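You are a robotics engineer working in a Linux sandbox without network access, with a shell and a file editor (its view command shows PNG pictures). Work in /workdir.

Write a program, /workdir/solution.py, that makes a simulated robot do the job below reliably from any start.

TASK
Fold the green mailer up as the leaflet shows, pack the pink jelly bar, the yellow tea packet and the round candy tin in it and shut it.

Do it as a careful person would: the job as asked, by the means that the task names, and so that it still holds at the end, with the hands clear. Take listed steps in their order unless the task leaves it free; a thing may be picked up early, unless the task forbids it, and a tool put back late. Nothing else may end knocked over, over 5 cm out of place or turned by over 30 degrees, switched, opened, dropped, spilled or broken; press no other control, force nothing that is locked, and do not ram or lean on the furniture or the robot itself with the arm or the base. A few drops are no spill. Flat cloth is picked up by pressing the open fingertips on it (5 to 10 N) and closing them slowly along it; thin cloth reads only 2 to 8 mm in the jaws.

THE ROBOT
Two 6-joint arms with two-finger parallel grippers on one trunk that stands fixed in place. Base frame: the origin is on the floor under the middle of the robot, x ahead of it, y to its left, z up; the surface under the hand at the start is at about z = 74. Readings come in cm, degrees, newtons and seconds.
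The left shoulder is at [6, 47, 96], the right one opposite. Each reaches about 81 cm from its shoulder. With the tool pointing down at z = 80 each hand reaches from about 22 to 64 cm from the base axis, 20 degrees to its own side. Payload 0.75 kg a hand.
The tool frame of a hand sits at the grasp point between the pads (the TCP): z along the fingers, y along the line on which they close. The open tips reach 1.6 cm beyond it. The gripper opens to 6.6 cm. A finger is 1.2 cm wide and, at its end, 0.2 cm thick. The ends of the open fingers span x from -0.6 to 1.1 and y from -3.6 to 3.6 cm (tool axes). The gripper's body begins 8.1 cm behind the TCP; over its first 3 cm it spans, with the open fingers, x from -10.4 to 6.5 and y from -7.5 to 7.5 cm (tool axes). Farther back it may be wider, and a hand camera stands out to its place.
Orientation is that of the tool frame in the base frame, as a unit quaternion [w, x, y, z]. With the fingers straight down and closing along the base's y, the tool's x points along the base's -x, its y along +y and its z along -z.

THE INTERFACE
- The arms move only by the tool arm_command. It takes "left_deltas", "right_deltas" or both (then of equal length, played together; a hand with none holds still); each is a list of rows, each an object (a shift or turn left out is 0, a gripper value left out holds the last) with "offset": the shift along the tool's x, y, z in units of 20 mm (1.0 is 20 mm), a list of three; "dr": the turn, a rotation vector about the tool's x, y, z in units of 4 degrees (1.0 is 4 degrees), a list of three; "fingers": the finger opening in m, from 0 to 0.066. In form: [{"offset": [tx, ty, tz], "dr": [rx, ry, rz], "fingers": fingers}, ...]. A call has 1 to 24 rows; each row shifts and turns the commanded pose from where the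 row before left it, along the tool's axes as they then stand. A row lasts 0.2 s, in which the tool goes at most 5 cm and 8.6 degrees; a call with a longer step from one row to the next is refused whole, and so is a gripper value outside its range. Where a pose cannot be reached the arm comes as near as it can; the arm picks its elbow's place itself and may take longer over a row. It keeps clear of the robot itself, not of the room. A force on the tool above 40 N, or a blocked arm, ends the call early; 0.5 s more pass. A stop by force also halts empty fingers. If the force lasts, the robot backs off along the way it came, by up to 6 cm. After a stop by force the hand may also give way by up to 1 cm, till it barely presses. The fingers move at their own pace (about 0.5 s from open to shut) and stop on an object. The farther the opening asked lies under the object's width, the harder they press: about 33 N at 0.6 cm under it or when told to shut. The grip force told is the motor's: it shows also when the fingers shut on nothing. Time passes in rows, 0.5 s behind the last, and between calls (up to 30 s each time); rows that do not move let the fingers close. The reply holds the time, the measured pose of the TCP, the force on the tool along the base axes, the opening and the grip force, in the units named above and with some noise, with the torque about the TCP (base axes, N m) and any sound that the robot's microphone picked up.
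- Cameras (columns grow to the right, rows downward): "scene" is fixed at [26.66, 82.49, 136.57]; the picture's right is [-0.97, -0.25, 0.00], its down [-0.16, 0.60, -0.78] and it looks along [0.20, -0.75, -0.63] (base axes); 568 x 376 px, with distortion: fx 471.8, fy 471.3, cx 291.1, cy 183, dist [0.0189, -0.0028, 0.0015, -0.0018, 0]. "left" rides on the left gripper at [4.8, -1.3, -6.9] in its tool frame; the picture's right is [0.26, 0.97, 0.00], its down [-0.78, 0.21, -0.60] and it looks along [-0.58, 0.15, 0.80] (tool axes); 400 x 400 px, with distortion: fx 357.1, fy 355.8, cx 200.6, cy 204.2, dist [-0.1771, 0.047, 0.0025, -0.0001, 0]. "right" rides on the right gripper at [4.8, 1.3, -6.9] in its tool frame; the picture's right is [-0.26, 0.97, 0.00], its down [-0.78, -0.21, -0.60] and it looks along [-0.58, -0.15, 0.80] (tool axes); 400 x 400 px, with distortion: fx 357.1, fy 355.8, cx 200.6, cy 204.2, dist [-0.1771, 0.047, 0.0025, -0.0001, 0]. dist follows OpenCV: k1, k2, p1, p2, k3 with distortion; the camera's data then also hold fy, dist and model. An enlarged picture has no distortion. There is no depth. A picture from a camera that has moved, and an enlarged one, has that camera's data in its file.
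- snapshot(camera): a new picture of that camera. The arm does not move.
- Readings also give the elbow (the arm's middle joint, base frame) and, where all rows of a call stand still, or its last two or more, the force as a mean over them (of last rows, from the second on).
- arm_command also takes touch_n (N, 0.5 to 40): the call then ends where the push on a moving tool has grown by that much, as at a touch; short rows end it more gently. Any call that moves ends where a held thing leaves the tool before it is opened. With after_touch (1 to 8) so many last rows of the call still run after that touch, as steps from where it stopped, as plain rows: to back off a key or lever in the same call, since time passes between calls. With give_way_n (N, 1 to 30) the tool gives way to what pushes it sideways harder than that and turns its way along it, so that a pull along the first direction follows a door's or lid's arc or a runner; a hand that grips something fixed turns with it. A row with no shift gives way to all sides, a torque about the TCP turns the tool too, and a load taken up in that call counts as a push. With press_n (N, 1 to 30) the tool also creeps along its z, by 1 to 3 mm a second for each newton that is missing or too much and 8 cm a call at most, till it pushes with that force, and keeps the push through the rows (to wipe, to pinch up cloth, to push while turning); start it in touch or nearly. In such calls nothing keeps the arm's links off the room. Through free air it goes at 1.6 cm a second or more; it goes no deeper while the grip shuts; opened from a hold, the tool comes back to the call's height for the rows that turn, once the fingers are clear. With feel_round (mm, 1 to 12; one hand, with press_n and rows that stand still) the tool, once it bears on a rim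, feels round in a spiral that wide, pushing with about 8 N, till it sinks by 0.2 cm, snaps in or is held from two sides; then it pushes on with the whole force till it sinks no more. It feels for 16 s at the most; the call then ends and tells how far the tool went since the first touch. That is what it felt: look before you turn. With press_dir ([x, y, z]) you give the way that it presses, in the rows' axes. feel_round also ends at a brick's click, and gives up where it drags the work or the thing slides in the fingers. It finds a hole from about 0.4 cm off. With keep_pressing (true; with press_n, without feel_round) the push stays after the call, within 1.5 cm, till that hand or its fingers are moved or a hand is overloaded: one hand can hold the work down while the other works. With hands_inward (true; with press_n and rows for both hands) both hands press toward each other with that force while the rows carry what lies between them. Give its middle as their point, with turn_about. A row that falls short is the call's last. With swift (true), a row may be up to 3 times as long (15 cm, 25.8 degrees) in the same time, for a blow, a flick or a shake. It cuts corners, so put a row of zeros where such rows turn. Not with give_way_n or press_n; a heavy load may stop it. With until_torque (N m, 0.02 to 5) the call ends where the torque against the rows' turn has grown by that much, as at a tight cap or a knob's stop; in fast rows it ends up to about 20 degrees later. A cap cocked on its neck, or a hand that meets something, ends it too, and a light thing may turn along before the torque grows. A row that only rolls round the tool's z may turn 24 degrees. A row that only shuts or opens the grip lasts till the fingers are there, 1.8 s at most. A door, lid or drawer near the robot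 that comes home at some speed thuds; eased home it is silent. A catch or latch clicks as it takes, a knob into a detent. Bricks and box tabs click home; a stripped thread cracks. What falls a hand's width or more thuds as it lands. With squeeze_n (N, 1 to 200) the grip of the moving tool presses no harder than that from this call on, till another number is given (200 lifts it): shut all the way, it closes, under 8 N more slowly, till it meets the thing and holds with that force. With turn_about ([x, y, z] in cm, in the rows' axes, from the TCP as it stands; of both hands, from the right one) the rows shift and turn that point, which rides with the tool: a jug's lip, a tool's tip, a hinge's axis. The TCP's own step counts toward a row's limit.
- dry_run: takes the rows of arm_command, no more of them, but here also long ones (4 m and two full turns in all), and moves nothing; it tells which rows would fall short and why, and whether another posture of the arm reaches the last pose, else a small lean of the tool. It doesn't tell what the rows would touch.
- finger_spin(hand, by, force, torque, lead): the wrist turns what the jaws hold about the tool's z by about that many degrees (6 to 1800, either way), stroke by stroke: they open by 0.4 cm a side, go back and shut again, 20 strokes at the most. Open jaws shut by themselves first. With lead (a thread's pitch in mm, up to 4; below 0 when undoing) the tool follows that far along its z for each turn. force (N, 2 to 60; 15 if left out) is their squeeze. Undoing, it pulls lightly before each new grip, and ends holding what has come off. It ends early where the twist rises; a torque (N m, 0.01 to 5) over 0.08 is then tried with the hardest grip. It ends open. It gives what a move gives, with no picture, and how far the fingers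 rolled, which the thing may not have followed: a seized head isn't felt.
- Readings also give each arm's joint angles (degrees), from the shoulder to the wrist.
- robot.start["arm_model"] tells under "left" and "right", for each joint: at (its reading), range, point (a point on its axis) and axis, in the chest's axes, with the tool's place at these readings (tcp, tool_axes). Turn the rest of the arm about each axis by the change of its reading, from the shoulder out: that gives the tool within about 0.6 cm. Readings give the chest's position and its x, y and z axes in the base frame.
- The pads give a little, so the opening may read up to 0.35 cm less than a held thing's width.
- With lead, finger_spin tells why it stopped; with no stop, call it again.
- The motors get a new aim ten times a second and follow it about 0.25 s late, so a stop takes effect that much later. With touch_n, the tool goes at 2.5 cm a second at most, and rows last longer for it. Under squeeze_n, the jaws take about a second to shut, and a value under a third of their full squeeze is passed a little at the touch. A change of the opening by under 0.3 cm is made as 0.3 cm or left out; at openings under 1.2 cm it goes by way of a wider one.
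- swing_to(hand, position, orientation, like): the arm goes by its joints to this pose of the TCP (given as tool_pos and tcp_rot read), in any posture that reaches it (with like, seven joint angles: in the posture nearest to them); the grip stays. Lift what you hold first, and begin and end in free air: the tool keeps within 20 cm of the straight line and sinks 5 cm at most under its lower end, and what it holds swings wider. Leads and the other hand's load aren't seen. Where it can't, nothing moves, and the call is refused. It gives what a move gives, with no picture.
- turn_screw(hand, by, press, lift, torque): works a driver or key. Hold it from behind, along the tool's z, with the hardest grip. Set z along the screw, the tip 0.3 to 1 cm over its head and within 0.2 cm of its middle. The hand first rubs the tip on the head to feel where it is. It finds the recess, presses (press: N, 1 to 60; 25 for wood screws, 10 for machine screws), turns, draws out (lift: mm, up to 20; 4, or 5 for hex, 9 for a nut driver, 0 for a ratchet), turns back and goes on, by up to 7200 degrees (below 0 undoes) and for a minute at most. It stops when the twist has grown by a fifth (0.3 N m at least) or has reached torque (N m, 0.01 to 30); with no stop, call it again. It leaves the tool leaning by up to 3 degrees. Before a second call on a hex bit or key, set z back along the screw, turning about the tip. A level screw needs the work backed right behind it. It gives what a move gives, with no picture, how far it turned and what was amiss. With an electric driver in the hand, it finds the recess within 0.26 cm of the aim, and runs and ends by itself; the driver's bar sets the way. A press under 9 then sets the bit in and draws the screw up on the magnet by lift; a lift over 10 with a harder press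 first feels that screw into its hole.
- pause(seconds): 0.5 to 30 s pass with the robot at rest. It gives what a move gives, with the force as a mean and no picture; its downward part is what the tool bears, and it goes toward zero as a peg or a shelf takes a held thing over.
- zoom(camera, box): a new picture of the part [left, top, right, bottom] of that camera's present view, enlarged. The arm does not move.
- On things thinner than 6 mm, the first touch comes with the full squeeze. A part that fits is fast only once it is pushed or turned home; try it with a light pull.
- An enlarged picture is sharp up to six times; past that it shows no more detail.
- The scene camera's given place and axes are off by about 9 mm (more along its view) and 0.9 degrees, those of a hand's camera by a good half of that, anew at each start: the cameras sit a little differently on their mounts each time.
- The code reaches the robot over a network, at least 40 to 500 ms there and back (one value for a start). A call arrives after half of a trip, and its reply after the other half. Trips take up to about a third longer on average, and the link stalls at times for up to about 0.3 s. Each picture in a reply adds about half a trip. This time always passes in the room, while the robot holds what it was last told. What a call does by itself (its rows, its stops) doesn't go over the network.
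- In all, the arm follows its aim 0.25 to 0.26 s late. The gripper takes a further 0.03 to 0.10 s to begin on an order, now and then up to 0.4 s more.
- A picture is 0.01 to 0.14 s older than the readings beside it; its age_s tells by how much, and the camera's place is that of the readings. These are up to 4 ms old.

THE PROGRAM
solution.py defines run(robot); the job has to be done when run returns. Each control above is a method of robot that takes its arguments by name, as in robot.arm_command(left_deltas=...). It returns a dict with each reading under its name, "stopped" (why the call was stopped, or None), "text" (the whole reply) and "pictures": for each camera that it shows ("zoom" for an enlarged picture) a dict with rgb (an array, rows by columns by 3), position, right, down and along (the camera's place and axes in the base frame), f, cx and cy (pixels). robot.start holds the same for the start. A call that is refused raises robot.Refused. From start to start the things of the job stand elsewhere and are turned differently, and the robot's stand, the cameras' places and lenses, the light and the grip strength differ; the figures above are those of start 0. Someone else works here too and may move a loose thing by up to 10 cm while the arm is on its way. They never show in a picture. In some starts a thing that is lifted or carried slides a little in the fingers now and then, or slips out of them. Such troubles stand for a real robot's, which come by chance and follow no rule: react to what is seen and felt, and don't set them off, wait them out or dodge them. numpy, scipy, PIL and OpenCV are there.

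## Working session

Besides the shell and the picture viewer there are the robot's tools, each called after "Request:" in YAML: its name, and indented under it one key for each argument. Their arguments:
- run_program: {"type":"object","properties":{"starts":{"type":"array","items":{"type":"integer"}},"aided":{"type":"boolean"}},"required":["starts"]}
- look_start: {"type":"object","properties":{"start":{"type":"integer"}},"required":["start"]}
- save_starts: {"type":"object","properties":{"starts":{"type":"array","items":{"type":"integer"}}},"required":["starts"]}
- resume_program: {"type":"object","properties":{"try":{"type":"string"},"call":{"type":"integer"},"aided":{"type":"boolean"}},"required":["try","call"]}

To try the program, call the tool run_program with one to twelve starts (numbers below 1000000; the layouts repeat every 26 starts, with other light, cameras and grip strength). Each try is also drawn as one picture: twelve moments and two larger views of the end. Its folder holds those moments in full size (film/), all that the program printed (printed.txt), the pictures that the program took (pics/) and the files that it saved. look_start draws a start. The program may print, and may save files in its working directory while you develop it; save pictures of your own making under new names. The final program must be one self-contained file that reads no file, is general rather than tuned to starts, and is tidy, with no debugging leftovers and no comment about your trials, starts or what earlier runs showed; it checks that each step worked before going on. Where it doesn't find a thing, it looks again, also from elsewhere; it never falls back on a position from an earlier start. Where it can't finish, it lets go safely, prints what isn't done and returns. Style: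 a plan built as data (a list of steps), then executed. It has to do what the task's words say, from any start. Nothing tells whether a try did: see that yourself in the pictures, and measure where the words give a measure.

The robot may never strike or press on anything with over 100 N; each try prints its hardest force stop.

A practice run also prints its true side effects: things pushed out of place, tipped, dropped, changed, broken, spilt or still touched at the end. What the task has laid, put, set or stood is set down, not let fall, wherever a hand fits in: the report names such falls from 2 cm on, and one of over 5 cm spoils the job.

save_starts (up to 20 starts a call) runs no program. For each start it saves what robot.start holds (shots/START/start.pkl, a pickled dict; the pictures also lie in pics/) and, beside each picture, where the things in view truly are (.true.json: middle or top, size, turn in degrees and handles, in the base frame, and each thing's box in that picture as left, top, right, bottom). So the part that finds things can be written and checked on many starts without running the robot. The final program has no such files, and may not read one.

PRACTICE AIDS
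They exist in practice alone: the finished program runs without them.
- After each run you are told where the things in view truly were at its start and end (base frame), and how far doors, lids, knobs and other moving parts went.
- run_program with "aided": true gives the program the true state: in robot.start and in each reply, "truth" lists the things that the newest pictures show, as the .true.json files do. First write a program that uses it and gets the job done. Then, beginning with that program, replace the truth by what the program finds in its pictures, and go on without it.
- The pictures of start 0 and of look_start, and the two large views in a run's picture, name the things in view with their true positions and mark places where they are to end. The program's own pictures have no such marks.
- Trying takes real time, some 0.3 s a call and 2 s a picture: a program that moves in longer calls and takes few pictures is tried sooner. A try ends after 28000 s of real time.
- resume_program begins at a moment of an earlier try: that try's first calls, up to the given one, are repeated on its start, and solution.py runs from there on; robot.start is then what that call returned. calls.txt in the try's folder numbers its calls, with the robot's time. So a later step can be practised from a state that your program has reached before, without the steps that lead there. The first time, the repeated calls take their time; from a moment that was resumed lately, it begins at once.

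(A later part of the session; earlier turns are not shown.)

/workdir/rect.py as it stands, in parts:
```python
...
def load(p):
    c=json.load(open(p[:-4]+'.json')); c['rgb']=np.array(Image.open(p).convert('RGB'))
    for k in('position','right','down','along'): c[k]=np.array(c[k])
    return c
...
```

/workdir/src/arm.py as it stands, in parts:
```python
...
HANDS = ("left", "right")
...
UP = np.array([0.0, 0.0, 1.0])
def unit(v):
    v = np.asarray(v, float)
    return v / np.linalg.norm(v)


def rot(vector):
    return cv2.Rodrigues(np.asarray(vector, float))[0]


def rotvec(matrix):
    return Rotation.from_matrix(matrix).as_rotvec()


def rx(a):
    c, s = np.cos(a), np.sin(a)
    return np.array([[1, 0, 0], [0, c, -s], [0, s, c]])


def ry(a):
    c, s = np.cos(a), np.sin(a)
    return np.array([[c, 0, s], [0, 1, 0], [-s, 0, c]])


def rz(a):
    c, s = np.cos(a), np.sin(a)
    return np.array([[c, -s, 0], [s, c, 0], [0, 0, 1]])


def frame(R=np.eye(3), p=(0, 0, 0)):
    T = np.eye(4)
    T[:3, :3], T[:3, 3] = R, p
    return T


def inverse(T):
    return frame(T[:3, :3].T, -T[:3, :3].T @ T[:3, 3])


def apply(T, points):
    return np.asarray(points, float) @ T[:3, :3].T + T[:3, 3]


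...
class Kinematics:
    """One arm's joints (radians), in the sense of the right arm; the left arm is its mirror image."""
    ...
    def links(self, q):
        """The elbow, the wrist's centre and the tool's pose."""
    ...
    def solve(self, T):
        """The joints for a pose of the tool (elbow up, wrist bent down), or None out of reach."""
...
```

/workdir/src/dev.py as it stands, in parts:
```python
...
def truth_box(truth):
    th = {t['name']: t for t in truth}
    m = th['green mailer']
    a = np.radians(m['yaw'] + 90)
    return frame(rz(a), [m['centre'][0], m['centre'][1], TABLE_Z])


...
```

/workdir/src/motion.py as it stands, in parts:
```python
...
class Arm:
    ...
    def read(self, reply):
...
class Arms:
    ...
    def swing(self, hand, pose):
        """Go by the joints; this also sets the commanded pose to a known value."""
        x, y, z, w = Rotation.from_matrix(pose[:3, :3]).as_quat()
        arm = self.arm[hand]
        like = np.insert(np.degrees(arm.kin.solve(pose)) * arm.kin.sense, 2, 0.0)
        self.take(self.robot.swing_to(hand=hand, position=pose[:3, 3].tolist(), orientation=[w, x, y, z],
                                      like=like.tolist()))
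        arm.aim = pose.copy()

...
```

View /workdir/v/a.png

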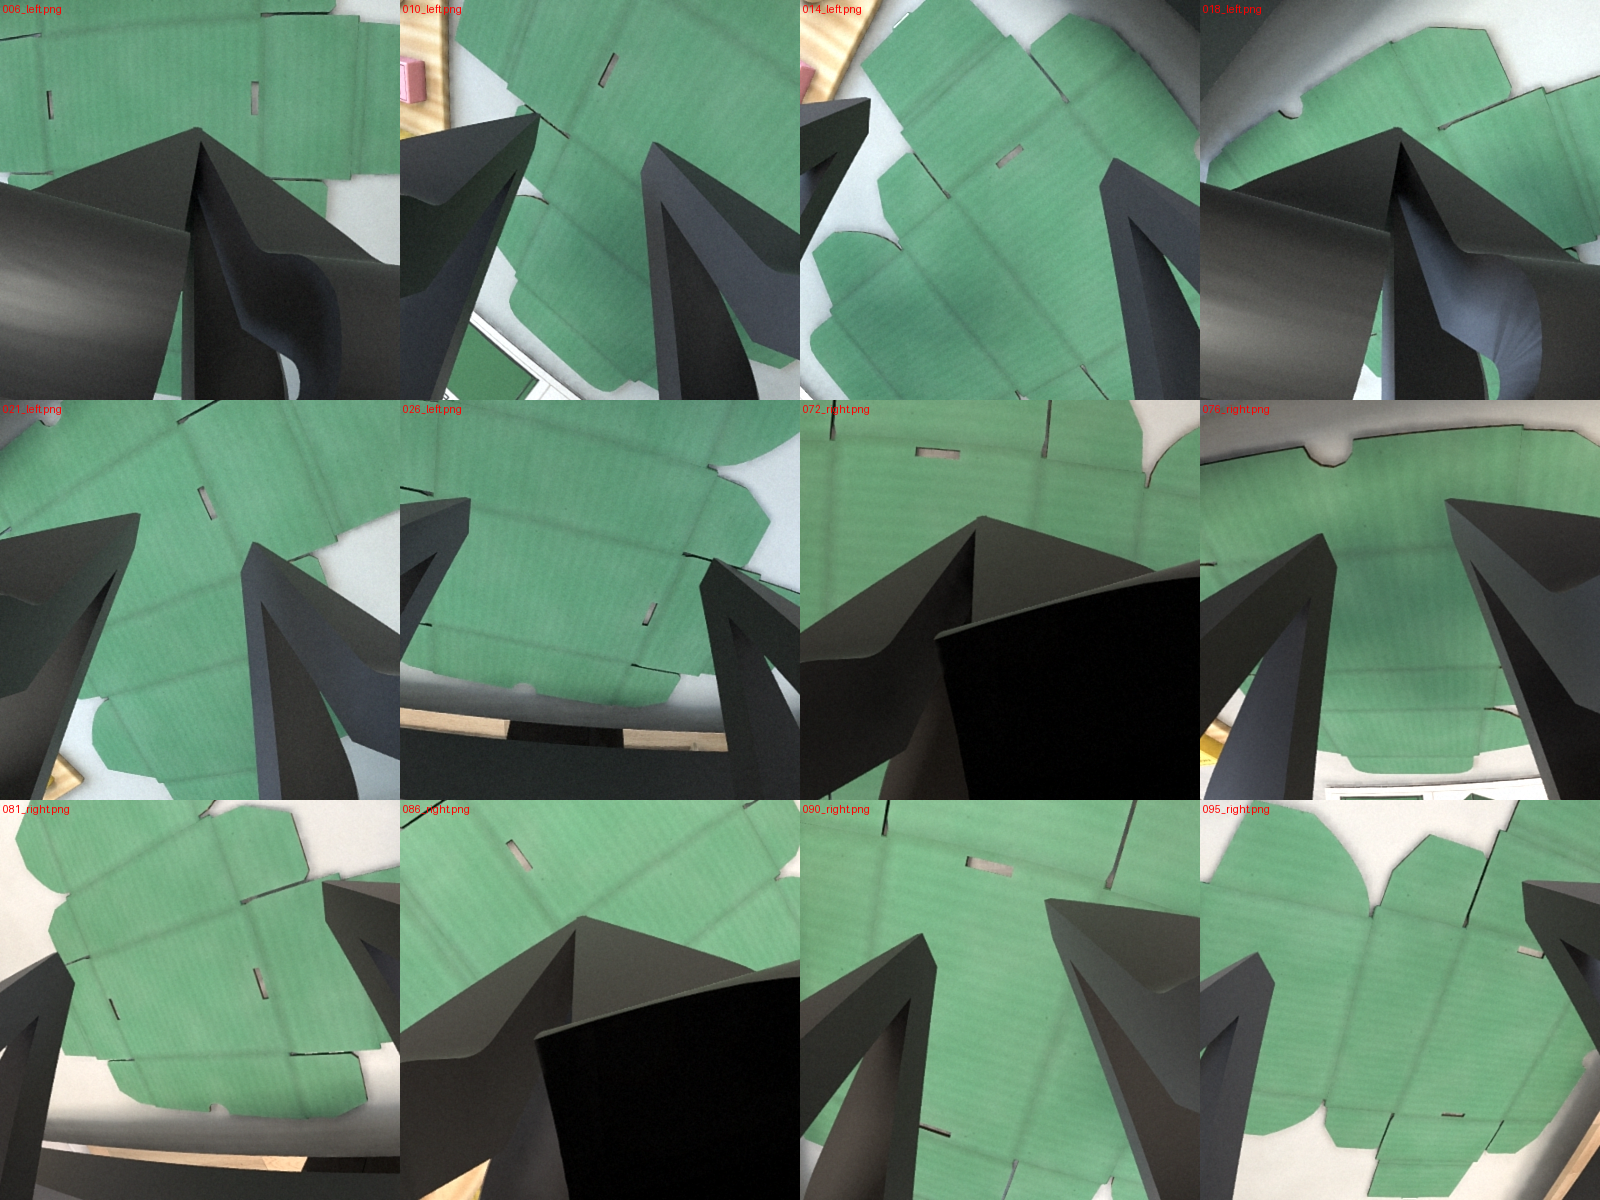

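```bash
cd /workdir; cat > src/model.py <<'E'


# The mailer's frame: origin on the table under the middle of its floor, x toward the lid, y to the left.
CARD = 0.3


def mirrored(half):
    return half + [(x, -y) for x, y in reversed(half)]


def mailer_panels():
    """name -> (parent, a point of the crease, the direction away from it, outline) in the flat blank."""
    notch = [(-10.75 + np.cos(a), np.sin(a)) for a in np.linspace(np.pi / 2, 0.2, 5)]
    corner = [(23.9 + 2 * np.cos(a), 4.7 + 2 * np.sin(a)) for a in np.linspace(0, np.pi / 2, 6)]
    ear = [(5.35, 8.0), (10.55, 8.0), (10.4, 10.2), (8.95, 12.5), (5.75, 12.5), (5.35, 12.1)]
    wing = [(11.15, 7.2), (20.0, 7.2), (18.3, 11.85), (15.2, 11.85), (13.6, 10.85), (12.3, 9.7), (11.5, 8.5)]
    panels = {
        "floor": (None, (0, 0), (0, 0), mirrored([(5.15, 8.33), (-5.15, 8.33)])),
        "front": ("floor", (-5.15, 0), (-1, 0), mirrored([(-5.15, 8.0), (-10.75, 8.0)] + notch)),
        "back": ("floor", (5.15, 0), (1, 0), mirrored([(10.95, 8.0), (5.15, 8.0)])),
        "lid": ("back", (10.95, 0), (1, 0), mirrored([(20.8, 7.2), (10.95, 7.2)])),
        "flap": ("lid", (20.8, 0), (1, 0), mirrored(corner + [(20.8, 6.7)])),
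    }
    for side, s in (("left", 1), ("right", -1)):
        for name, parent, crease, outline in (
                ("front ear", "front", 8.0, [(-x, y) for x, y in ear]),
                ("back ear", "back", 8.0, ear),
                ("wing", "lid", 7.2, wing),
                ("outer", "floor", 8.33, [(-5.2, 8.33), (5.2, 8.33), (5.2, 14.13), (-5.2, 14.13)]),
                ("top", side + " outer", 14.13, [(-4.8, 14.13), (4.8, 14.13), (4.8, 14.79), (-4.8, 14.79)]),
                ("inner", side + " top", 14.79, [(-4.8, 14.79), (4.8, 14.79), (4.5, 20.25), (-4.5, 20.25)])):
            panels[f"{side} {name}"] = (parent, (0, s * crease), (0, s), [(x, s * y) for x, y in outline])
    return panels


PANELS = mailer_panels()
NAMES = list(PANELS)
SLOTS = [[(x, s * y) for x, y in ((-1.05, 7.3), (1.05, 7.3), (1.05, 7.75), (-1.05, 7.75))] for s in (1, -1)]
GRID, GRID_ORIGIN = 40, np.array([-12.0, -22.0])


def panel_chart():
    """The flat blank as a raster of panel numbers (-1: no card)."""
    chart = np.full((44 * GRID, 40 * GRID), -1, np.int16)
    shapes = [(PANELS[name][3], k) for k, name in enumerate(NAMES)] + [(slot, -1) for slot in SLOTS]
    for outline, number in shapes:
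        cv2.fillPoly(chart, [np.round((np.array(outline) - GRID_ORIGIN) * GRID).astype(np.int32)], number)
    return chart


CHART = panel_chart()


def panel_at(xy):
    cell = np.round((np.nan_to_num(xy) - GRID_ORIGIN) * GRID)
    return CHART[np.clip(cell[..., 1], 0, CHART.shape[0] - 1).astype(int), np.clip(cell[..., 0], 0, CHART.shape[1] - 1).astype(int)]


def edge_samples(spacing=0.35):
    """Points on the blank's cut edges: panel number, place, outward direction."""
    found = []
    for outline, number in [(PANELS[name][3], k) for k, name in enumerate(NAMES)] + [(slot, 0) for slot in SLOTS]:
        corners = np.array(outline)
        for a, b in zip(corners, np.roll(corners, -1, axis=0)):
            count = int(round(np.linalg.norm(b - a) / spacing))
            for t in (np.arange(count) + 0.5) / max(count, 1):
                point, normal = a + (b - a) * t, unit([b[1] - a[1], a[0] - b[0]])
                for outward in (normal, -normal):
                    if panel_at(point + 0.07 * outward) < 0 and panel_at(point - 0.07 * outward) == number:
                        found.append([number, *point, *outward])
    found = np.array(found)
    return found[:, 0].astype(int), found[:, 1:3], found[:, 3:5]


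EDGE_PANEL, EDGE_POINT, EDGE_OUT = edge_samples()


def panel_frames(folds, base=np.eye(4)):
    """For each panel, the transform from the flat blank to its place with these folds (degrees)."""
    frames = {"floor": base}
    for name, (parent, crease, away, _) in PANELS.items():
        if parent:
            R = rot(np.array([away[1], -away[0], 0.0]) * np.radians(folds.get(name, 0.0)))
            pivot = np.array([*crease, CARD / 2])
            frames[name] = frames[parent] @ frame(R, pivot - R @ pivot)
    return frames


def cast(frames, origin, rays):
    """For each ray: how far (in ray lengths) it goes before it meets card, and whether that is a green face."""
    depth, green = np.full(len(rays), np.inf), np.zeros(len(rays), bool)
    for number, name in enumerate(NAMES):
        T = frames[name]
        o, d = T[:3, :3].T @ (origin - T[:3, 3]), rays @ T[:3, :3]
        rise = np.where(np.abs(d[:, 2]) < 1e-6, 1e-6, d[:, 2])
        levels = np.linspace(CARD, 0, 4) if o[2] > CARD / 2 else np.linspace(0, CARD, 4)
        for k, level in enumerate(levels):
            t = (level - o[2]) / rise
            hit = (t > 0) & (t < depth) & (panel_at(o[:2] + t[:, None] * d[:, :2]) == number)
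            depth[hit], green[hit] = t[hit], k == 0
    return depth, green


def cuboid(x, y, z):
    return np.array([[a, b, c] for a in x for b in y for c in z], float)


TIP = np.array([0.25, 0.0, 1.6])


def hand_hulls(hand, opening):
    """The gripper as convex parts (corner points in the tool's frame)."""
    half = opening / 2
    sections = [(1.6, (-0.35, 0.85), (0.0, 0.2)), (-3.6, (-2.3, 2.0), (0.4, 2.45)), (-5.3, (-2.9, 2.6), (0.55, 2.55)),
                (-7.0, (-1.9, 1.9), (0.6, 2.55))]
    finger = np.vstack([cuboid(x, (half + y[0], half + y[1]), [z]) for z, x, y in sections])
    side = -1.4 if hand == "left" else 1.4
    return [finger, finger * [1, -1, 1], cuboid((-2, 2), (-7.5, 7.5), (-6.9, -9.5)),
            cuboid((-3.6, 3.3), (-3, 3), (-8.3, -20)), cuboid((2, 6.5), (side - 1.2, side + 1.2), (-6.5, -8.8)),
            np.vstack([cuboid([x], (-2.2, 2.2), [z]) for x, z in ((-10.2, -8.1), (-11.7, -10.6), (-7.5, -13), (-3.6, -12.5), (-6.3, -10))])]
E
cat > src/vision.py <<'E'


class View:
    """A picture without lens distortion, with the camera's stated pose and a map of the green card."""

    def __init__(self, picture):
        rgb = np.ascontiguousarray(picture["rgb"])
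        self.K = np.array([[picture["f"], 0, picture["cx"]], [0, picture.get("fy", picture["f"]), picture["cy"]], [0, 0, 1]])
        if "dist" in picture:
            rgb = cv2.undistort(rgb, self.K, np.array(picture["dist"], float))
        self.rgb = rgb
        self.height, self.width = rgb.shape[:2]
        u, _, vt = np.linalg.svd(np.array([picture["right"], picture["down"], picture["along"]], float).T)
        self.stated = frame(u @ vt, picture["position"])
        self.pose = self.stated.copy()
        self.hidden = rgb.max(axis=2) == 0
        r, g, b = cv2.GaussianBlur(rgb.astype(np.float32), (0, 0), 0.7).transpose(2, 0, 1)
        excess = np.minimum(g - r, g - (r + b) / 2)
        self.green = (excess > 0.12 * g + 2.5) & (g - b > 0.04 * g)
        core = cv2.erode(self.green.astype(np.uint8), np.ones((3, 3))).astype(np.float32)
        level = cv2.GaussianBlur(excess * core, (0, 0), 3) / (cv2.GaussianBlur(core, (0, 0), 3) + 1e-4)
        self.soft = np.where(level > 4, np.clip(excess / np.maximum(level, 4), 0, 1), 0).astype(np.float32)
        self.dark = cv2.morphologyEx(((g < 80) & ~self.green).astype(np.uint8), cv2.MORPH_OPEN, np.ones((13, 13))) > 0

    def project(self, points, pose=None):
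        local = apply(inverse(self.pose if pose is None else pose), points)
        return local[..., :2] / np.maximum(local[..., 2:], 0.5) * np.diag(self.K)[:2] + self.K[:2, 2]

    def rays(self, pixels):
        flat = (np.asarray(pixels, float) - self.K[:2, 2]) / np.diag(self.K)[:2]
        return np.concatenate([flat, np.ones_like(flat[..., :1])], axis=-1) @ self.pose[:3, :3].T

    def on_level(self, pixels, z):
        rays = self.rays(pixels)
        return self.pose[:3, 3] + rays * ((z - self.pose[2, 3]) / np.minimum(rays[..., 2:], -1e-3))

    def sample(self, image, pixels, outside=0):
        pixels = np.asarray(pixels, np.float32).reshape(len(pixels), -1, 2)
        return cv2.remap(image.astype(np.float32), pixels[..., 0], pixels[..., 1], cv2.INTER_LINEAR, borderValue=outside)

    def hide(self, hulls, margin):
        """Mark what these convex bodies cover."""
        mask = np.zeros((self.height, self.width), np.uint8)
        for hull in hulls:
            outline = cv2.convexHull(np.clip(self.project(hull), -5000, 5000).astype(np.int32))
            cv2.fillConvexPoly(mask, outline, 1)
        self.hidden = self.hidden | (cv2.distanceTransform(1 - mask, cv2.DIST_L2, 3) <= margin)


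def match_edges(view, frames, reach):
    """Pairs the mailer's visible edge points with green borders in the picture, up to reach pixels away.
    Gives their sample numbers, flat places, normals in the picture, found pixels, and the numbers looked for."""
    eye = view.pose[:3, 3]
    T = np.array([frames[name] for name in NAMES])[EDGE_PANEL]
    above = np.einsum("ni,ni->n", T[:, :3, 2], eye - T[:, :3, 3]) > CARD / 2
    flat = np.c_[EDGE_POINT, np.where(above, CARD, 0.0), np.ones(len(T))]
    points = np.einsum("nij,nj->ni", T, flat)[:, :3]
    outward = np.einsum("nij,nj->ni", T[:, :3, :2], EDGE_OUT)
    pixels = view.project(points)
    along = view.project(points + 0.1 * np.cross(T[:, :3, 2], outward)) - pixels
    normal = along[:, ::-1] * [1, -1] / (np.linalg.norm(along, axis=1, keepdims=True) + 1e-9)
    normal *= np.sign(np.sum(normal * (view.project(points + 0.1 * outward) - pixels), axis=1))[:, None]
    keep = np.flatnonzero((pixels > 4).all(axis=1) & (pixels < [view.width - 5, view.height - 5]).all(axis=1))
    if len(keep):
        probes = pixels[keep, None] + normal[keep, None] * np.array([-2.5, -0.7, 0.9, 2.2])[:, None]
        depth, green = (v.reshape(-1, 4) for v in cast(frames, eye, view.rays(probes).reshape(-1, 3)))
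        own = (points[keep] - eye) @ view.pose[:3, 2]
        clear = view.sample(view.hidden, probes).max(axis=1) == 0
        keep = keep[clear & green[:, :2].all(axis=1) & ~green[:, 2:].any(axis=1) & (np.abs(depth[:, 1] - own) < 0.5)]
    if not len(keep):
        return keep, flat[keep], normal[keep], pixels[keep], keep
    steps = np.arange(-reach - 3, reach + 3.01, 0.5)
    trail = pixels[keep, None] + normal[keep, None] * steps[:, None]
    profile = view.sample(view.soft, trail)
    blocked = view.sample(view.hidden | view.dark, trail, 1) > 0
    fall = (profile[:, :-8] + profile[:, 1:-7] - profile[:, 7:-1] - profile[:, 8:]) / 2
    fall[blocked[:, :-8] | blocked[:, 8:]] = 0
    best = np.argmax(fall * np.exp(-0.5 * (steps[4:-4] / reach) ** 2), axis=1)
    rows = np.arange(len(keep))
    window = profile[rows[:, None], best[:, None] + np.arange(9)]
    drop = np.maximum(window[:, :-1] - window[:, 1:], 0) ** 2
    offset = steps[best] + (drop @ (np.arange(8) * 0.5 + 0.25)) / (drop.sum(axis=1) + 1e-9)
    good = fall[rows, best] > 0.45
    hit = keep[good]
    return hit, flat[hit], normal[hit], pixels[hit] + normal[hit] * offset[good, None], keep


def edge_errors(view, pose, frames, match):
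    numbers, flat, normal, found = match[:4]
    T = np.array([frames[name] for name in NAMES])[EDGE_PANEL[numbers]]
    return np.sum((view.project(np.einsum("nij,nj->ni", T, flat)[:, :3], pose) - found) * normal, axis=1)


def refine(values, spread, errors, matcher, reaches):
    """Robust least squares round a prior (values, spread), matching anew for each reach.
    Gives the new values and their covariance."""
    prior, values = np.array(values, float), np.array(values, float)
    information = np.diag(1 / np.array(spread, float) ** 2) if np.ndim(spread) == 1 else np.linalg.inv(spread)
    nudge = 1e-3 * np.sqrt(np.diag(np.linalg.inv(information)))
    for reach in reaches:
        matches = matcher(values, reach)
        error = errors(values, matches)
        slope = np.array([(errors(values + np.eye(len(values))[k] * nudge[k], matches) - error) / nudge[k]
                          for k in range(len(values))]).T
        step = np.zeros(len(values))
        for scale in np.geomspace(max(reach / 2, 1.0), max(reach / 6, 0.8), 5):
            weight = 1 / (1 + ((error + slope @ step) / scale) ** 2) ** 2 / (2 * scale) ** 2
            normal = slope.T @ (slope * weight[:, None]) + information
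            step = -np.linalg.solve(normal, slope.T @ (weight * error) + information @ (values - prior))
        values = values + step
    return values, np.linalg.inv(normal)


def nudged(pose, change):
    """The pose shifted and turned (base axes) about its own origin."""
    return frame(rot(change[3:]) @ pose[:3, :3], pose[:3, 3] + change[:3])
E
cat > devlib.py <<'E'
import sys,pickle,json,glob
import numpy as np
np.set_printoptions(precision=2,suppress=True,linewidth=170)
src=''.join(open(f'/workdir/src/{n}.py').read() for n in ['arm','motion','model','vision','dev'])
exec(src)
from PIL import Image, ImageDraw
def fine_box(truth):
    B=truth_box(truth); P=[];Q=[]
    ref={'back wall':(5.15,0),'front wall':(-5.15,0),'lid':(10.95,0)}
    for n,s in(('left',1),('right',-1)):
        ref.update({n+' outer wall':(0,s*8.33),n+' wall top':(0,s*14.13),n+' inner wall':(0,s*14.79),n+' back ear':(8.13,s*8),n+' front ear':(-8.13,s*8)})
    for t in truth:
        if t['name'][13:] in ref: P.append(ref[t['name'][13:]]);Q.append(t['pivot'][:2])
    P=np.array(P);Q=np.array(Q);p=P-P.mean(0);q=Q-Q.mean(0)
    a=np.arctan2((p[:,0]*q[:,1]-p[:,1]*q[:,0]).sum(),(p*q).sum())
    return frame(rz(a),[*(Q.mean(0)-rz(a)[:2,:2]@P.mean(0)),74])
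def overlay(view,frames,match=None,s=1):
    im=cv2.resize(view.rgb,None,fx=s,fy=s,interpolation=cv2.INTER_CUBIC).copy()
    if match is None: match=match_edges(view,frames,3)
    T=np.array([frames[n] for n in NAMES])[EDGE_PANEL]
    above = np.einsum("ni,ni->n", T[:, :3, 2], view.pose[:3,3] - T[:, :3, 3]) > CARD / 2
    px=view.project(np.einsum('nij,nj->ni',T,np.c_[EDGE_POINT,np.where(above,CARD,0),np.ones(len(T))])[:,:3])
    for k in match[4]:
        cv2.circle(im,tuple(np.round((px[k]+.5)*s-.5).astype(int)),1,(255,0,0) if k in match[0] else (0,0,255),-1)
    return im
def sheet(ims,cols,path='/workdir/v/a.png'):
    h=max(i.shape[0] for i in ims);w=max(i.shape[1] for i in ims)
    W=np.zeros((h*((len(ims)+cols-1)//cols),w*cols,3),np.uint8)
    for k,i in enumerate(ims): W[h*(k//cols):h*(k//cols)+i.shape[0],w*(k%cols):w*(k%cols)+i.shape[1]]=i
    Image.fromarray(W).save(path)
def loadpic(p):
    c=json.load(open(p[:-4]+'.json')); c['rgb']=np.array(Image.open(p).convert('RGB')); return c
E
cat > t_cal.py <<'E'
from devlib import *
ims=[];res=[]
for run in ['006_start6','006_start1']:
    log=pickle.load(open(f'runs/{run}/log.pkl','rb'))
    B=fine_box(log[0][1]); F=panel_frames({},B)
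    for e in log[1:-1]:
        h,q,way,pose,width,pic=e
        v=View(pic)
        if width<1: continue
        def setp(x): 
            return nudged(pose,x)@inverse(pose)@v.stated
        best=None
        for trial in range(1):
            def matcher(x,reach):
                v.pose=setp(x); return match_edges(v,F,reach)
            x,C=refine(np.zeros(6),[.6]*3+[.06]*3,lambda x,m:edge_errors(v,setp(x),F,m),matcher,[30,24,16,10,6,4,3,3])
            m=matcher(x,3); err=edge_errors(v,v.pose,F,m)
        print(run[-1],h[0],np.degrees(q).round(0),'tcp',x[:3],'rot(tool)',np.degrees(pose[:3,:3].T@x[3:]).round(1),'sd',np.sqrt(np.diag(C))[:3].max().round(2),len(m[0]),len(m[4]),err.std().round(2))
        ims.append(overlay(v,F,m)); res.append((run,e,v.pose,B,len(m[0])/len(m[4])))
sheet(ims[:6]+ims[11:17],4)
pickle.dump(res,open('v/cal.pkl','wb'))
E
time python3 t_cal.py
```

```text
6 l [-55.  24. 101. -33.  33. -36.] tcp [ 0.13  0.41 -0.42] rot(tool) [ 0.  -0.2  2.5] sd 0.07 147 212 0.54
6 l [-56.  32.  78. -30.  58. -71.] tcp [-0.01  0.39 -0.51] rot(tool) [-0.4 -0.2  2.4] sd 0.13 191 231 0.78
6 l [-41.  33.  77. -18.  85.  11.] tcp [ 0.12 -0.23 -0.38] rot(tool) [-0.9 -0.   2.1] sd 0.1 107 233 0.55
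6 l [-52.  56.  34.   0.  90. 133.] tcp [-0.59 -0.15 -0.27] rot(tool) [-0.7  0.2  2.2] sd 0.09 162 208 0.6
6 l [-32.  22. 104.  -5.  39.  90.] tcp [-0.08 -0.67 -0.1 ] rot(tool) [-0.4  0.1  2.3] sd 0.06 226 372 0.72
6 l [-47.  43.  72. -30.  74. -18.] tcp [ 0.12  0.14 -0.44] rot(tool) [-0.5 -0.4  2.1] sd 0.12 107 139 0.61
6 l [-32.  33.  79. -16.  78.  40.] tcp [-0.02 -0.45 -0.2 ] rot(tool) [-1.3  0.2  2.2] sd 0.12 147 293 0.47
6 l [-58.  29.  85.   4.  78.   4.] tcp [ 0.4  -0.24 -0.36] rot(tool) [-0.4 -0.   2.2] sd 0.07 143 229 0.52
6 l [-52.  19. 111.  16.  42.  34.] tcp [ 0.15 -0.59 -0.17] rot(tool) [-0.7  0.1  2.1] sd 0.1 132 242 0.48
6 l [-52.  52.  46. -28.  83. -70.] tcp [-0.1   0.47 -0.42] rot(tool) [-0.4 -0.4  2.3] sd 0.19 93 139 0.67
6 r [77. 57. 40. -9. 87. 75.] tcp [ 0.95  0.03 -1.  ] rot(tool) [-0.8  0.7  2.8] sd 0.14 166 310 0.83
6 r [ 54.  11. 118. -18.  19. -95.] tcp [-0.67  0.92 -1.1 ] rot(tool) [ 0.5 -0.2  3.8] sd 0.05 256 319 0.55
6 r [ 56.  67.  23.  18.  84. 124.] tcp [-0.21 -0.68 -1.04] rot(tool) [-1.1  1.   2.3] sd 0.09 73 92 0.64
6 r [ 46.  56.  35.  -1. 102. -71.] tcp [-0.82  1.2  -1.04] rot(tool) [-0.  -1.3  2.3] sd 0.06 224 250 0.62
6 r [ 35.  37.  74.  21.  79. -29.] tcp [ 0.08  1.53 -0.53] rot(tool) [-0.1 -1.3  3.1] sd 0.1 141 284 0.43
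6 r [ 48.  51.  52.   6.  71. -39.] tcp [-0.14  1.02 -0.67] rot(tool) [-0.5 -1.7  3.1] sd 0.14 117 138 0.68
6 r [ 60.  20. 117.  50.  26.  33.] tcp [ 0.17 -0.07  0.03] rot(tool) [0.1 0.7 1.8] sd 0.36 38 146 1.43
6 r [ 49.  23. 114.  63.  42.   8.] tcp [ 0.83  0.53 -0.88] rot(tool) [-1.  -2.8  2.4] sd 0.16 92 138 1.19
6 r [ 63.  38.  77. -11.  54. -70.] tcp [-0.3   0.86 -1.01] rot(tool) [-0.4 -1.7  2.6] sd 0.27 102 200 0.74
6 r [58. 28. 92. 18. 58. 82.] tcp [ 0.64  0.04 -1.19] rot(tool) [-0.5  0.1  3.5] sd 0.07 197 201 0.7
1 l [-41.  42.  56. -26.  87. -70.] tcp [-0.1   0.12  0.03] rot(tool) [-1.6 -0.3 -1.7] sd 0.18 120 198 1.01
1 l [-57.  36.  75.   4.  75.  83.] tcp [0.19 0.15 0.26] rot(tool) [ 0.7  0.6 -1.8] sd 0.15 111 196 0.49
1 l [-41.   4. 127. -28.  53.  24.] tcp [ 0.23 -0.16  0.11] rot(tool) [ 0.   1.3 -1.3] sd 0.16 107 305 0.57
1 l [-53.  18.  98. -26.  50. -70.] tcp [-0.14  0.23 -0.06] rot(tool) [-1.  -0.  -1.1] sd 0.1 207 285 0.56
1 l [-50.  16. 104. -19.  70. -55.] tcp [ 0.24 -0.33  0.14] rot(tool) [-2.4 -0.  -2. ] sd 0.15 138 195 0.52
1 l [-52.  15. 113.  -5.  37. -59.] tcp [-0.06  0.03 -0.03] rot(tool) [-0.8  0.  -1.2] sd 0.13 164 187 0.56
1 l [-58.  34.  82.  -6.  60. -98.] tcp [0.02 0.07 0.23] rot(tool) [-1.3 -0.5 -1.4] sd 0.1 98 196 0.61
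1 l [-47.  17. 102. -12.  73.  21.] tcp [ 0.38 -0.01  0.15] rot(tool) [ 0.1  1.3 -1.4] sd 0.07 219 303 0.62
1 l [-41.  30.  89.   1.  51. 131.] tcp [-0.19 -0.18  0.26] rot(tool) [ 1.   0.1 -1.4] sd 0.1 117 226 0.66
1 l [-59.  33.  76. -19.  55. -81.] tcp [-0.11  0.35  0.03] rot(tool) [-1.3 -0.4 -1.2] sd 0.09 204 237 0.77
1 r [ 45.  28. 105.  38.  34.  11.] tcp [0.59 0.25 0.18] rot(tool) [-2.7 -0.8  7.4] sd 0.14 134 168 0.98
1 r [69. 36. 69. -6. 85. 28.] tcp [-0.43 -0.27 -0.2 ] rot(tool) [-5.   2.7  4.5] sd 0.06 298 322 0.86
1 r [ 52.  56.  39.  28.  73. 117.] tcp [ 0.35 -0.05  0.88] rot(tool) [1.2 4.8 5.1] sd 0.1 120 195 0.66
1 r [60. 23. 95.  0. 59.  2.] tcp [-0.22 -0.08 -0.09] rot(tool) [-4.6  0.2  6.6] sd 0.05 296 366 0.94
1 r [ 69.  11. 114. -31.  38. -46.] tcp [ 0.48 -0.82 -0.52] rot(tool) [-2.7 -1.4  7.9] sd 0.06 177 310 0.66
1 r [63. 43. 65.  7. 49. 76.] tcp [ 0.27 -0.25  0.04] rot(tool) [-1.7  2.8  7. ] sd 0.12 179 195 0.83
1 r [57. 44. 56.  1. 89. 38.] tcp [-0.53  0.19  0.13] rot(tool) [-3.7  3.4  4.5] sd 0.17 166 193 0.73
1 r [ 60.  49.  53. -16.  72. -22.] tcp [-0.1  -0.51 -0.08] rot(tool) [-5.1 -0.2  5.4] sd 0.16 128 157 0.92
1 r [ 61.  24. 102.  30.  42.  19.] tcp [0.48 0.22 0.57] rot(tool) [-3.8  0.8  7.4] sd 0.08 160 297 0.5
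1 r [ 61.  47.  56. -15.  68.  -8.] tcp [-0.1  -0.42 -0.22] rot(tool) [-4.7  0.7  5.8] sd 0.16 119 143 0.8
real	0m6.706s
user	0m5.849s
sys	0m0.458s
```

View /workdir/v/a.png

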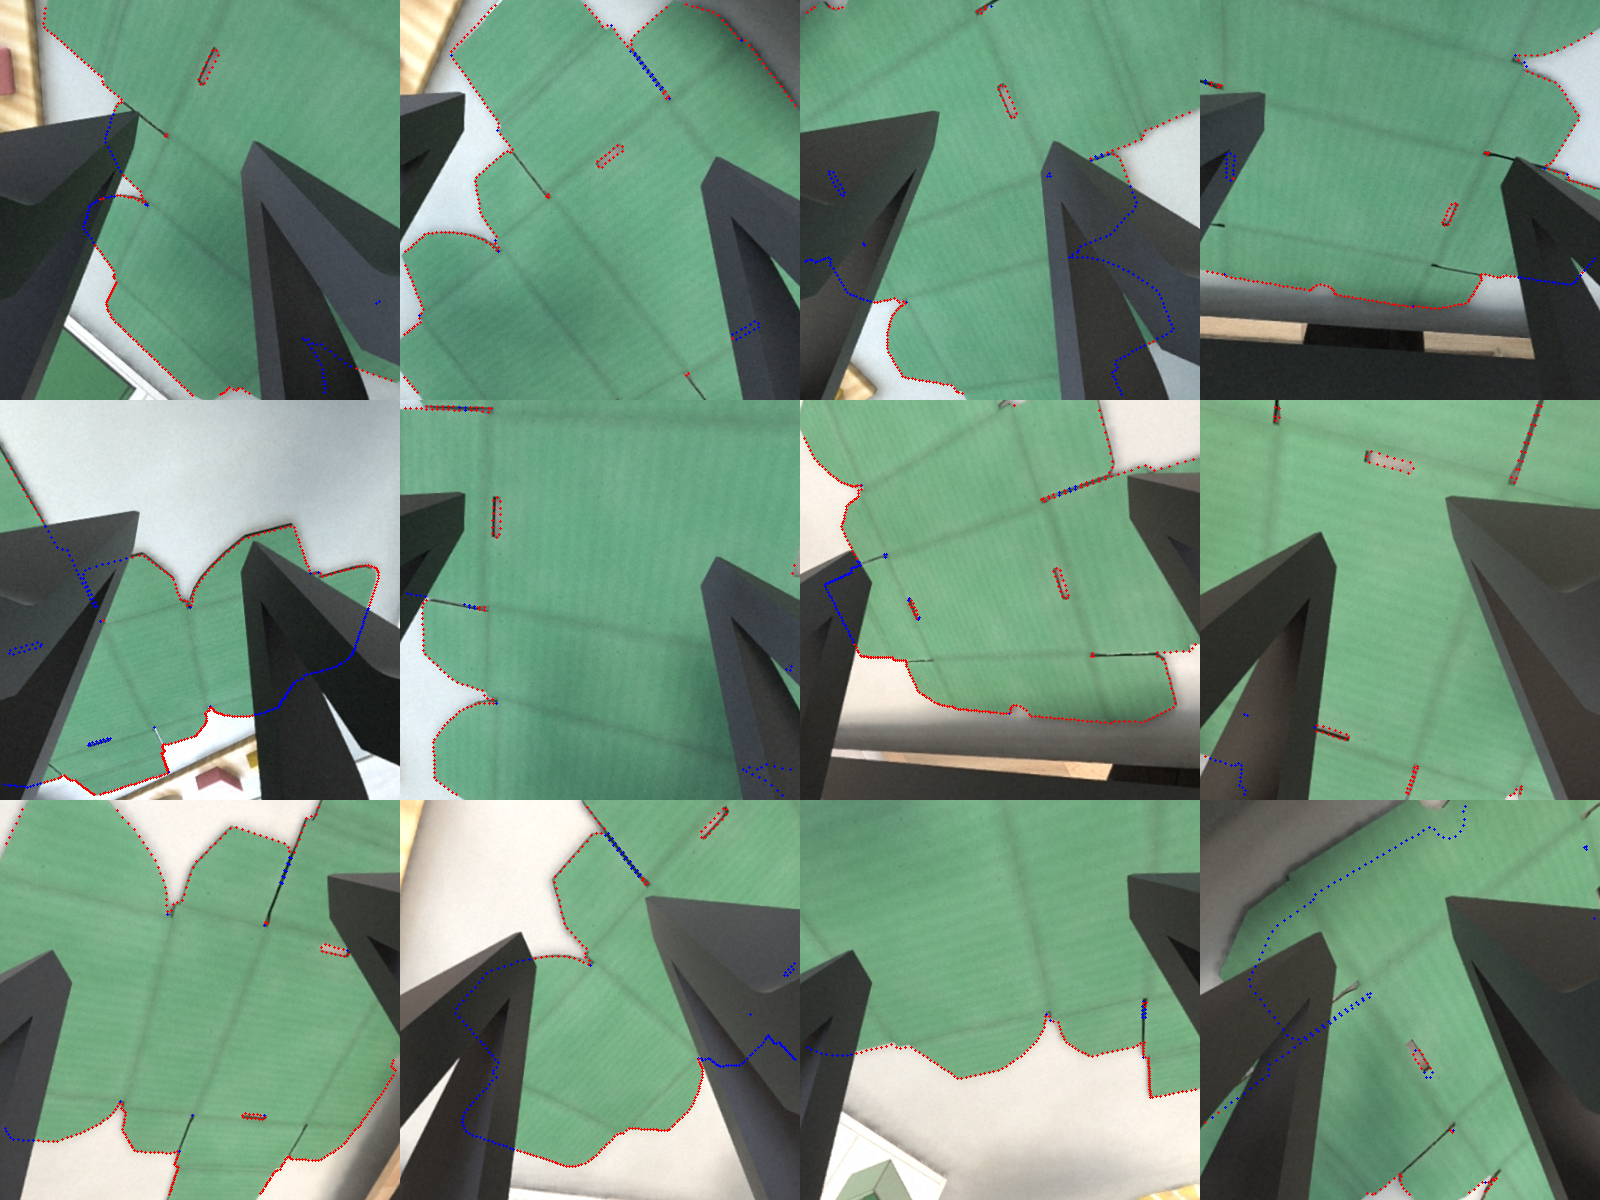

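```bash
cd /workdir; cat > t_cal2.py <<'E'
from devlib import *
from scipy.optimize import least_squares
res=pickle.load(open('v/cal.pkl','rb'))
for run in ['006_start6','006_start1']:
  log=pickle.load(open(f'runs/{run}/log.pkl','rb'))
  for h in HANDS:
    K=Kinematics(h,log[0][2])
    D=[(e[1],e[2],e[3],View(e[5]).stated,P) for r,e,P,B,f in res if r==run and e[0]==h and f>0.3]
    mount=[inverse(d[2])@d[3] for d in D]
    def grav(q):
        el,wr,T=K.links(q); rad=rz(q[0])[:,0]
        hand=wr+T[:3,2]*8
        t4=np.cross(hand-wr,-UP)@(rz(q[0])@ry(q[1]+q[2]-np.pi/2)@rx(q[3])[:,1])
        t3=np.cross(hand-wr,-UP)@(rz(q[0])@ry(q[1]+q[2]-np.pi/2)[:,0])
        return np.array([0,(wr-K.shoulder)@rad/45-1,(wr-el)@rad/28-1,t3/8,t4/8,0])
    for mode in ['off','off+base','off+grav','off+sign','off+way','all']:
        def f(x,raw=False):
            out=[]
            for (q,way,pose,st,P),M in zip(D,mount):
                g=grav(q)
                qq=q+x[:6]+x[15:21]*g+x[21:27]*way+x[27:33]*np.tanh(g*8)*[0,0,0,1,1,0]
                T=K.pose(qq)@inverse(K.pose(q))@pose
                T[:3,3]+=x[12:15]
                C=T@nudged(M,x[6:12])
                tipc=inverse(M)@np.r_[TIP,1]
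                out.append(np.r_[((C@tipc)-(P@tipc))[:3],np.degrees(rotvec(C[:3,:3]@P[:3,:3].T))])
            out=np.array(out)
            if raw: return out
            sd=np.r_[[.06]*6,[.4]*3,[.01]*3,[1 if mode in('off+base','all') else 1e-4]*3,[.02 if mode in('off+grav','all') else 1e-6]*6,[.01 if mode in('off+way','all') else 1e-6]*6,[.02 if mode in('off+sign','all') else 1e-6]*6]
            return np.r_[(out/[.07,.07,.07,.25,.25,.25]).ravel(),x/sd]
        r=least_squares(f,np.zeros(33),x_scale=0.01); x=r.x
        print(run[-1],h[0],mode.ljust(8),'rms',np.sqrt((f(x,True)**2).mean(0)),'dq',np.degrees(x[:6]).round(1),'mnt',x[6:9].round(2),np.degrees(x[9:12]).round(1),x[12:15] if 'base' in mode or mode=='all' else '',np.degrees(x[15:21]).round(1) if mode in('off+grav','all') else '',np.degrees(x[21:27]).round(1) if mode in('off+way','all') else '',np.degrees(x[30:32]).round(1) if mode in('off+sign','all') else '')
E
time python3 t_cal2.py
```

```text
6 l off      rms [0.08 0.1  0.06 0.23 0.22 0.12] dq [-0.2 -0.6  0.6  0.3 -0.2  1.9] mnt [-0.51  0.29  0.41] [-0.4 -0.   0. ]    
6 l off+base rms [0.09 0.09 0.06 0.21 0.22 0.1 ] dq [-0.2 -0.4  0.3  0.3 -0.1  1.9] mnt [-0.5   0.28  0.34] [-0.4 -0.   0. ] [-0.12  0.04 -0.09]   
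6 l off+grav rms [0.08 0.1  0.06 0.22 0.21 0.1 ] dq [-0.2 -0.6  0.7  0.2 -0.2  1.9] mnt [-0.51  0.28  0.43] [-0.4  0.   0. ]  [ 0.   0.   0.5  0.2  0.3 -0. ]  
6 l off+sign rms [0.08 0.1  0.06 0.23 0.22 0.11] dq [-0.2 -0.6  0.6  0.3 -0.2  1.9] mnt [-0.51  0.29  0.41] [-0.4 -0.   0. ]    [ 0. -0.]
6 l off+way  rms [0.07 0.08 0.06 0.28 0.24 0.11] dq [-0.2 -0.6  0.7  0.3 -0.3  1.9] mnt [-0.5   0.28  0.39] [-0.4  0.1  0. ]   [-0.  -0.  -0.  -0.1 -0.1 -0.1] 
6 l all      rms [0.07 0.08 0.06 0.26 0.24 0.09] dq [-0.1 -0.6  0.6  0.3 -0.1  2. ] mnt [-0.48  0.28  0.31] [-0.4  0.1  0. ] [-0.09 -0.04 -0.17] [-0.   0.1  0.3  0.1  0.2 -0. ] [-0.  -0.  -0.  -0.1 -0.1 -0. ] [-0.  -0.1]
6 r off      rms [0.16 0.2  0.11 0.41 0.76 0.33] dq [-0.1 -0.3  0.4  1.  -0.6  2.3] mnt [-0.94  0.    1.1 ] [-0.2 -0.6  0. ]    
6 r off+base rms [0.16 0.19 0.12 0.43 0.65 0.28] dq [-0.7  0.2  0.   1.1 -0.8  1.8] mnt [-0.98 -0.02  1.14] [-0.1 -0.5  0. ] [-0.54  0.12  0.33]   
6 r off+grav rms [0.16 0.2  0.12 0.44 0.64 0.31] dq [-0.1 -0.6  0.7  0.9 -0.8  2.4] mnt [-0.95 -0.02  1.16] [-0.2 -0.5  0. ]  [ 0.  -0.   1.2  0.2  0.6 -0. ]  
6 r off+sign rms [0.16 0.2  0.11 0.46 0.72 0.33] dq [-0.1 -0.4  0.4  1.  -0.6  2.4] mnt [-0.94 -0.    1.15] [-0.2 -0.5  0. ]    [0.  0.2]
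6 r off+way  rms [0.14 0.2  0.1  0.41 0.68 0.37] dq [-0.1 -0.4  0.3  0.9 -0.4  2.5] mnt [-0.99  0.02  1.17] [-0.2 -0.7  0. ]   [ 0.  -0.1 -0.  -0.2 -0.1  0. ] 
6 r all      rms [0.15 0.17 0.11 0.47 0.57 0.3 ] dq [-0.6  0.1  0.1  1.  -0.8  2. ] mnt [-1.02 -0.01  1.31] [-0.2 -0.5  0. ] [-0.49  0.08  0.49] [ 0.  -0.2  0.3  1.2 -0.6 -0. ] [ 0.  -0.1  0.  -0.1 -0.   0. ] [-0.3  0.3]
1 l off      rms [0.09 0.18 0.11 0.39 0.27 0.08] dq [-0.2  0.8 -1.1  0.7  1.4 -2. ] mnt [-0.05  0.05 -0.27] [-0.1  0.  -0.1]    
1 l off+base rms [0.09 0.16 0.07 0.38 0.29 0.1 ] dq [-0.4 -0.  -0.8  0.7  1.9 -2.2] mnt [-0.    0.   -0.61] [-0.1 -0.1 -0.1] [ 0.22 -0.15 -0.82]   
1 l off+grav rms [0.08 0.14 0.07 0.41 0.29 0.13] dq [-0.3  1.  -0.9  0.8  1.1 -1.9] mnt [-0.    0.02 -0.46] [-0.1 -0.  -0.1]  [ 0.  -1.4  2.2 -0.5  0.3 -0. ]  
1 l off+sign rms [0.08 0.17 0.1  0.42 0.32 0.09] dq [-0.2  0.7 -1.1  0.8  1.4 -2. ] mnt [-0.06  0.05 -0.24] [-0.1  0.  -0.1]    [-0.1  0.1]
1 l off+way  rms [0.09 0.16 0.11 0.39 0.26 0.12] dq [-0.3  0.9 -1.1  0.7  1.2 -2. ] mnt [-0.03  0.05 -0.36] [-0.1  0.  -0.1]   [-0.1  0.   0.   0.   0.1  0.1] 
1 l all      rms [0.07 0.09 0.03 0.39 0.29 0.18] dq [-0.5  0.3 -0.1  0.9  1.1 -2.1] mnt [ 0.04 -0.02 -0.85] [-0.1 -0.2 -0.1] [ 0.32 -0.14 -0.63] [-0.  -1.2  2.7 -0.3 -0.3  0. ] [-0.1  0.  -0.   0.1  0.1  0.2] [-0.3  0.1]
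1 r off      rms [0.1  0.12 0.15 0.47 0.4  0.11] dq [-1.6 -0.3  0.1  4.8  0.4  2.4] mnt [ 0.09 -0.06  0.24] [-0.5  0.1  0.1]    
1 r off+base rms [0.1  0.1  0.14 0.48 0.41 0.16] dq [-1.7 -0.5 -0.1  4.8  0.8  2.3] mnt [ 0.14 -0.07 -0.  ] [-0.4  0.1  0.1] [-0.03  0.05 -0.52]   
1 r off+grav rms [0.09 0.11 0.14 0.48 0.38 0.11] dq [-1.6 -0.2  0.2  4.7  0.3  2.4] mnt [ 0.13 -0.07  0.17] [-0.5  0.2  0.1]  [ 0.  -0.7  1.4  0.2  0.4 -0. ]  
1 r off+sign rms [0.1  0.11 0.14 0.47 0.39 0.13] dq [-1.6 -0.4  0.1  4.8  0.4  2.3] mnt [ 0.09 -0.06  0.28] [-0.4  0.1  0.1]    [0.1 0.1]
1 r off+way  rms [0.09 0.11 0.14 0.46 0.41 0.13] dq [-1.6 -0.4  0.2  4.8  0.4  2.4] mnt [ 0.08 -0.06  0.28] [-0.5  0.1  0.1]   [ 0.   0.  -0.  -0.1 -0.1  0. ] 
1 r all      rms [0.08 0.1  0.14 0.47 0.37 0.12] dq [-1.7 -0.8  0.5  4.7  0.6  2.3] mnt [ 0.15 -0.09 -0.09] [-0.5  0.1  0.1] [ 0.03  0.24 -0.63] [-0.  -0.4  1.5 -0.6 -0.3 -0. ] [ 0.   0.1 -0.  -0.1 -0.1  0. ] [0.1 0.1]
real	0m24.756s
user	0m24.194s
sys	0m0.265s
```

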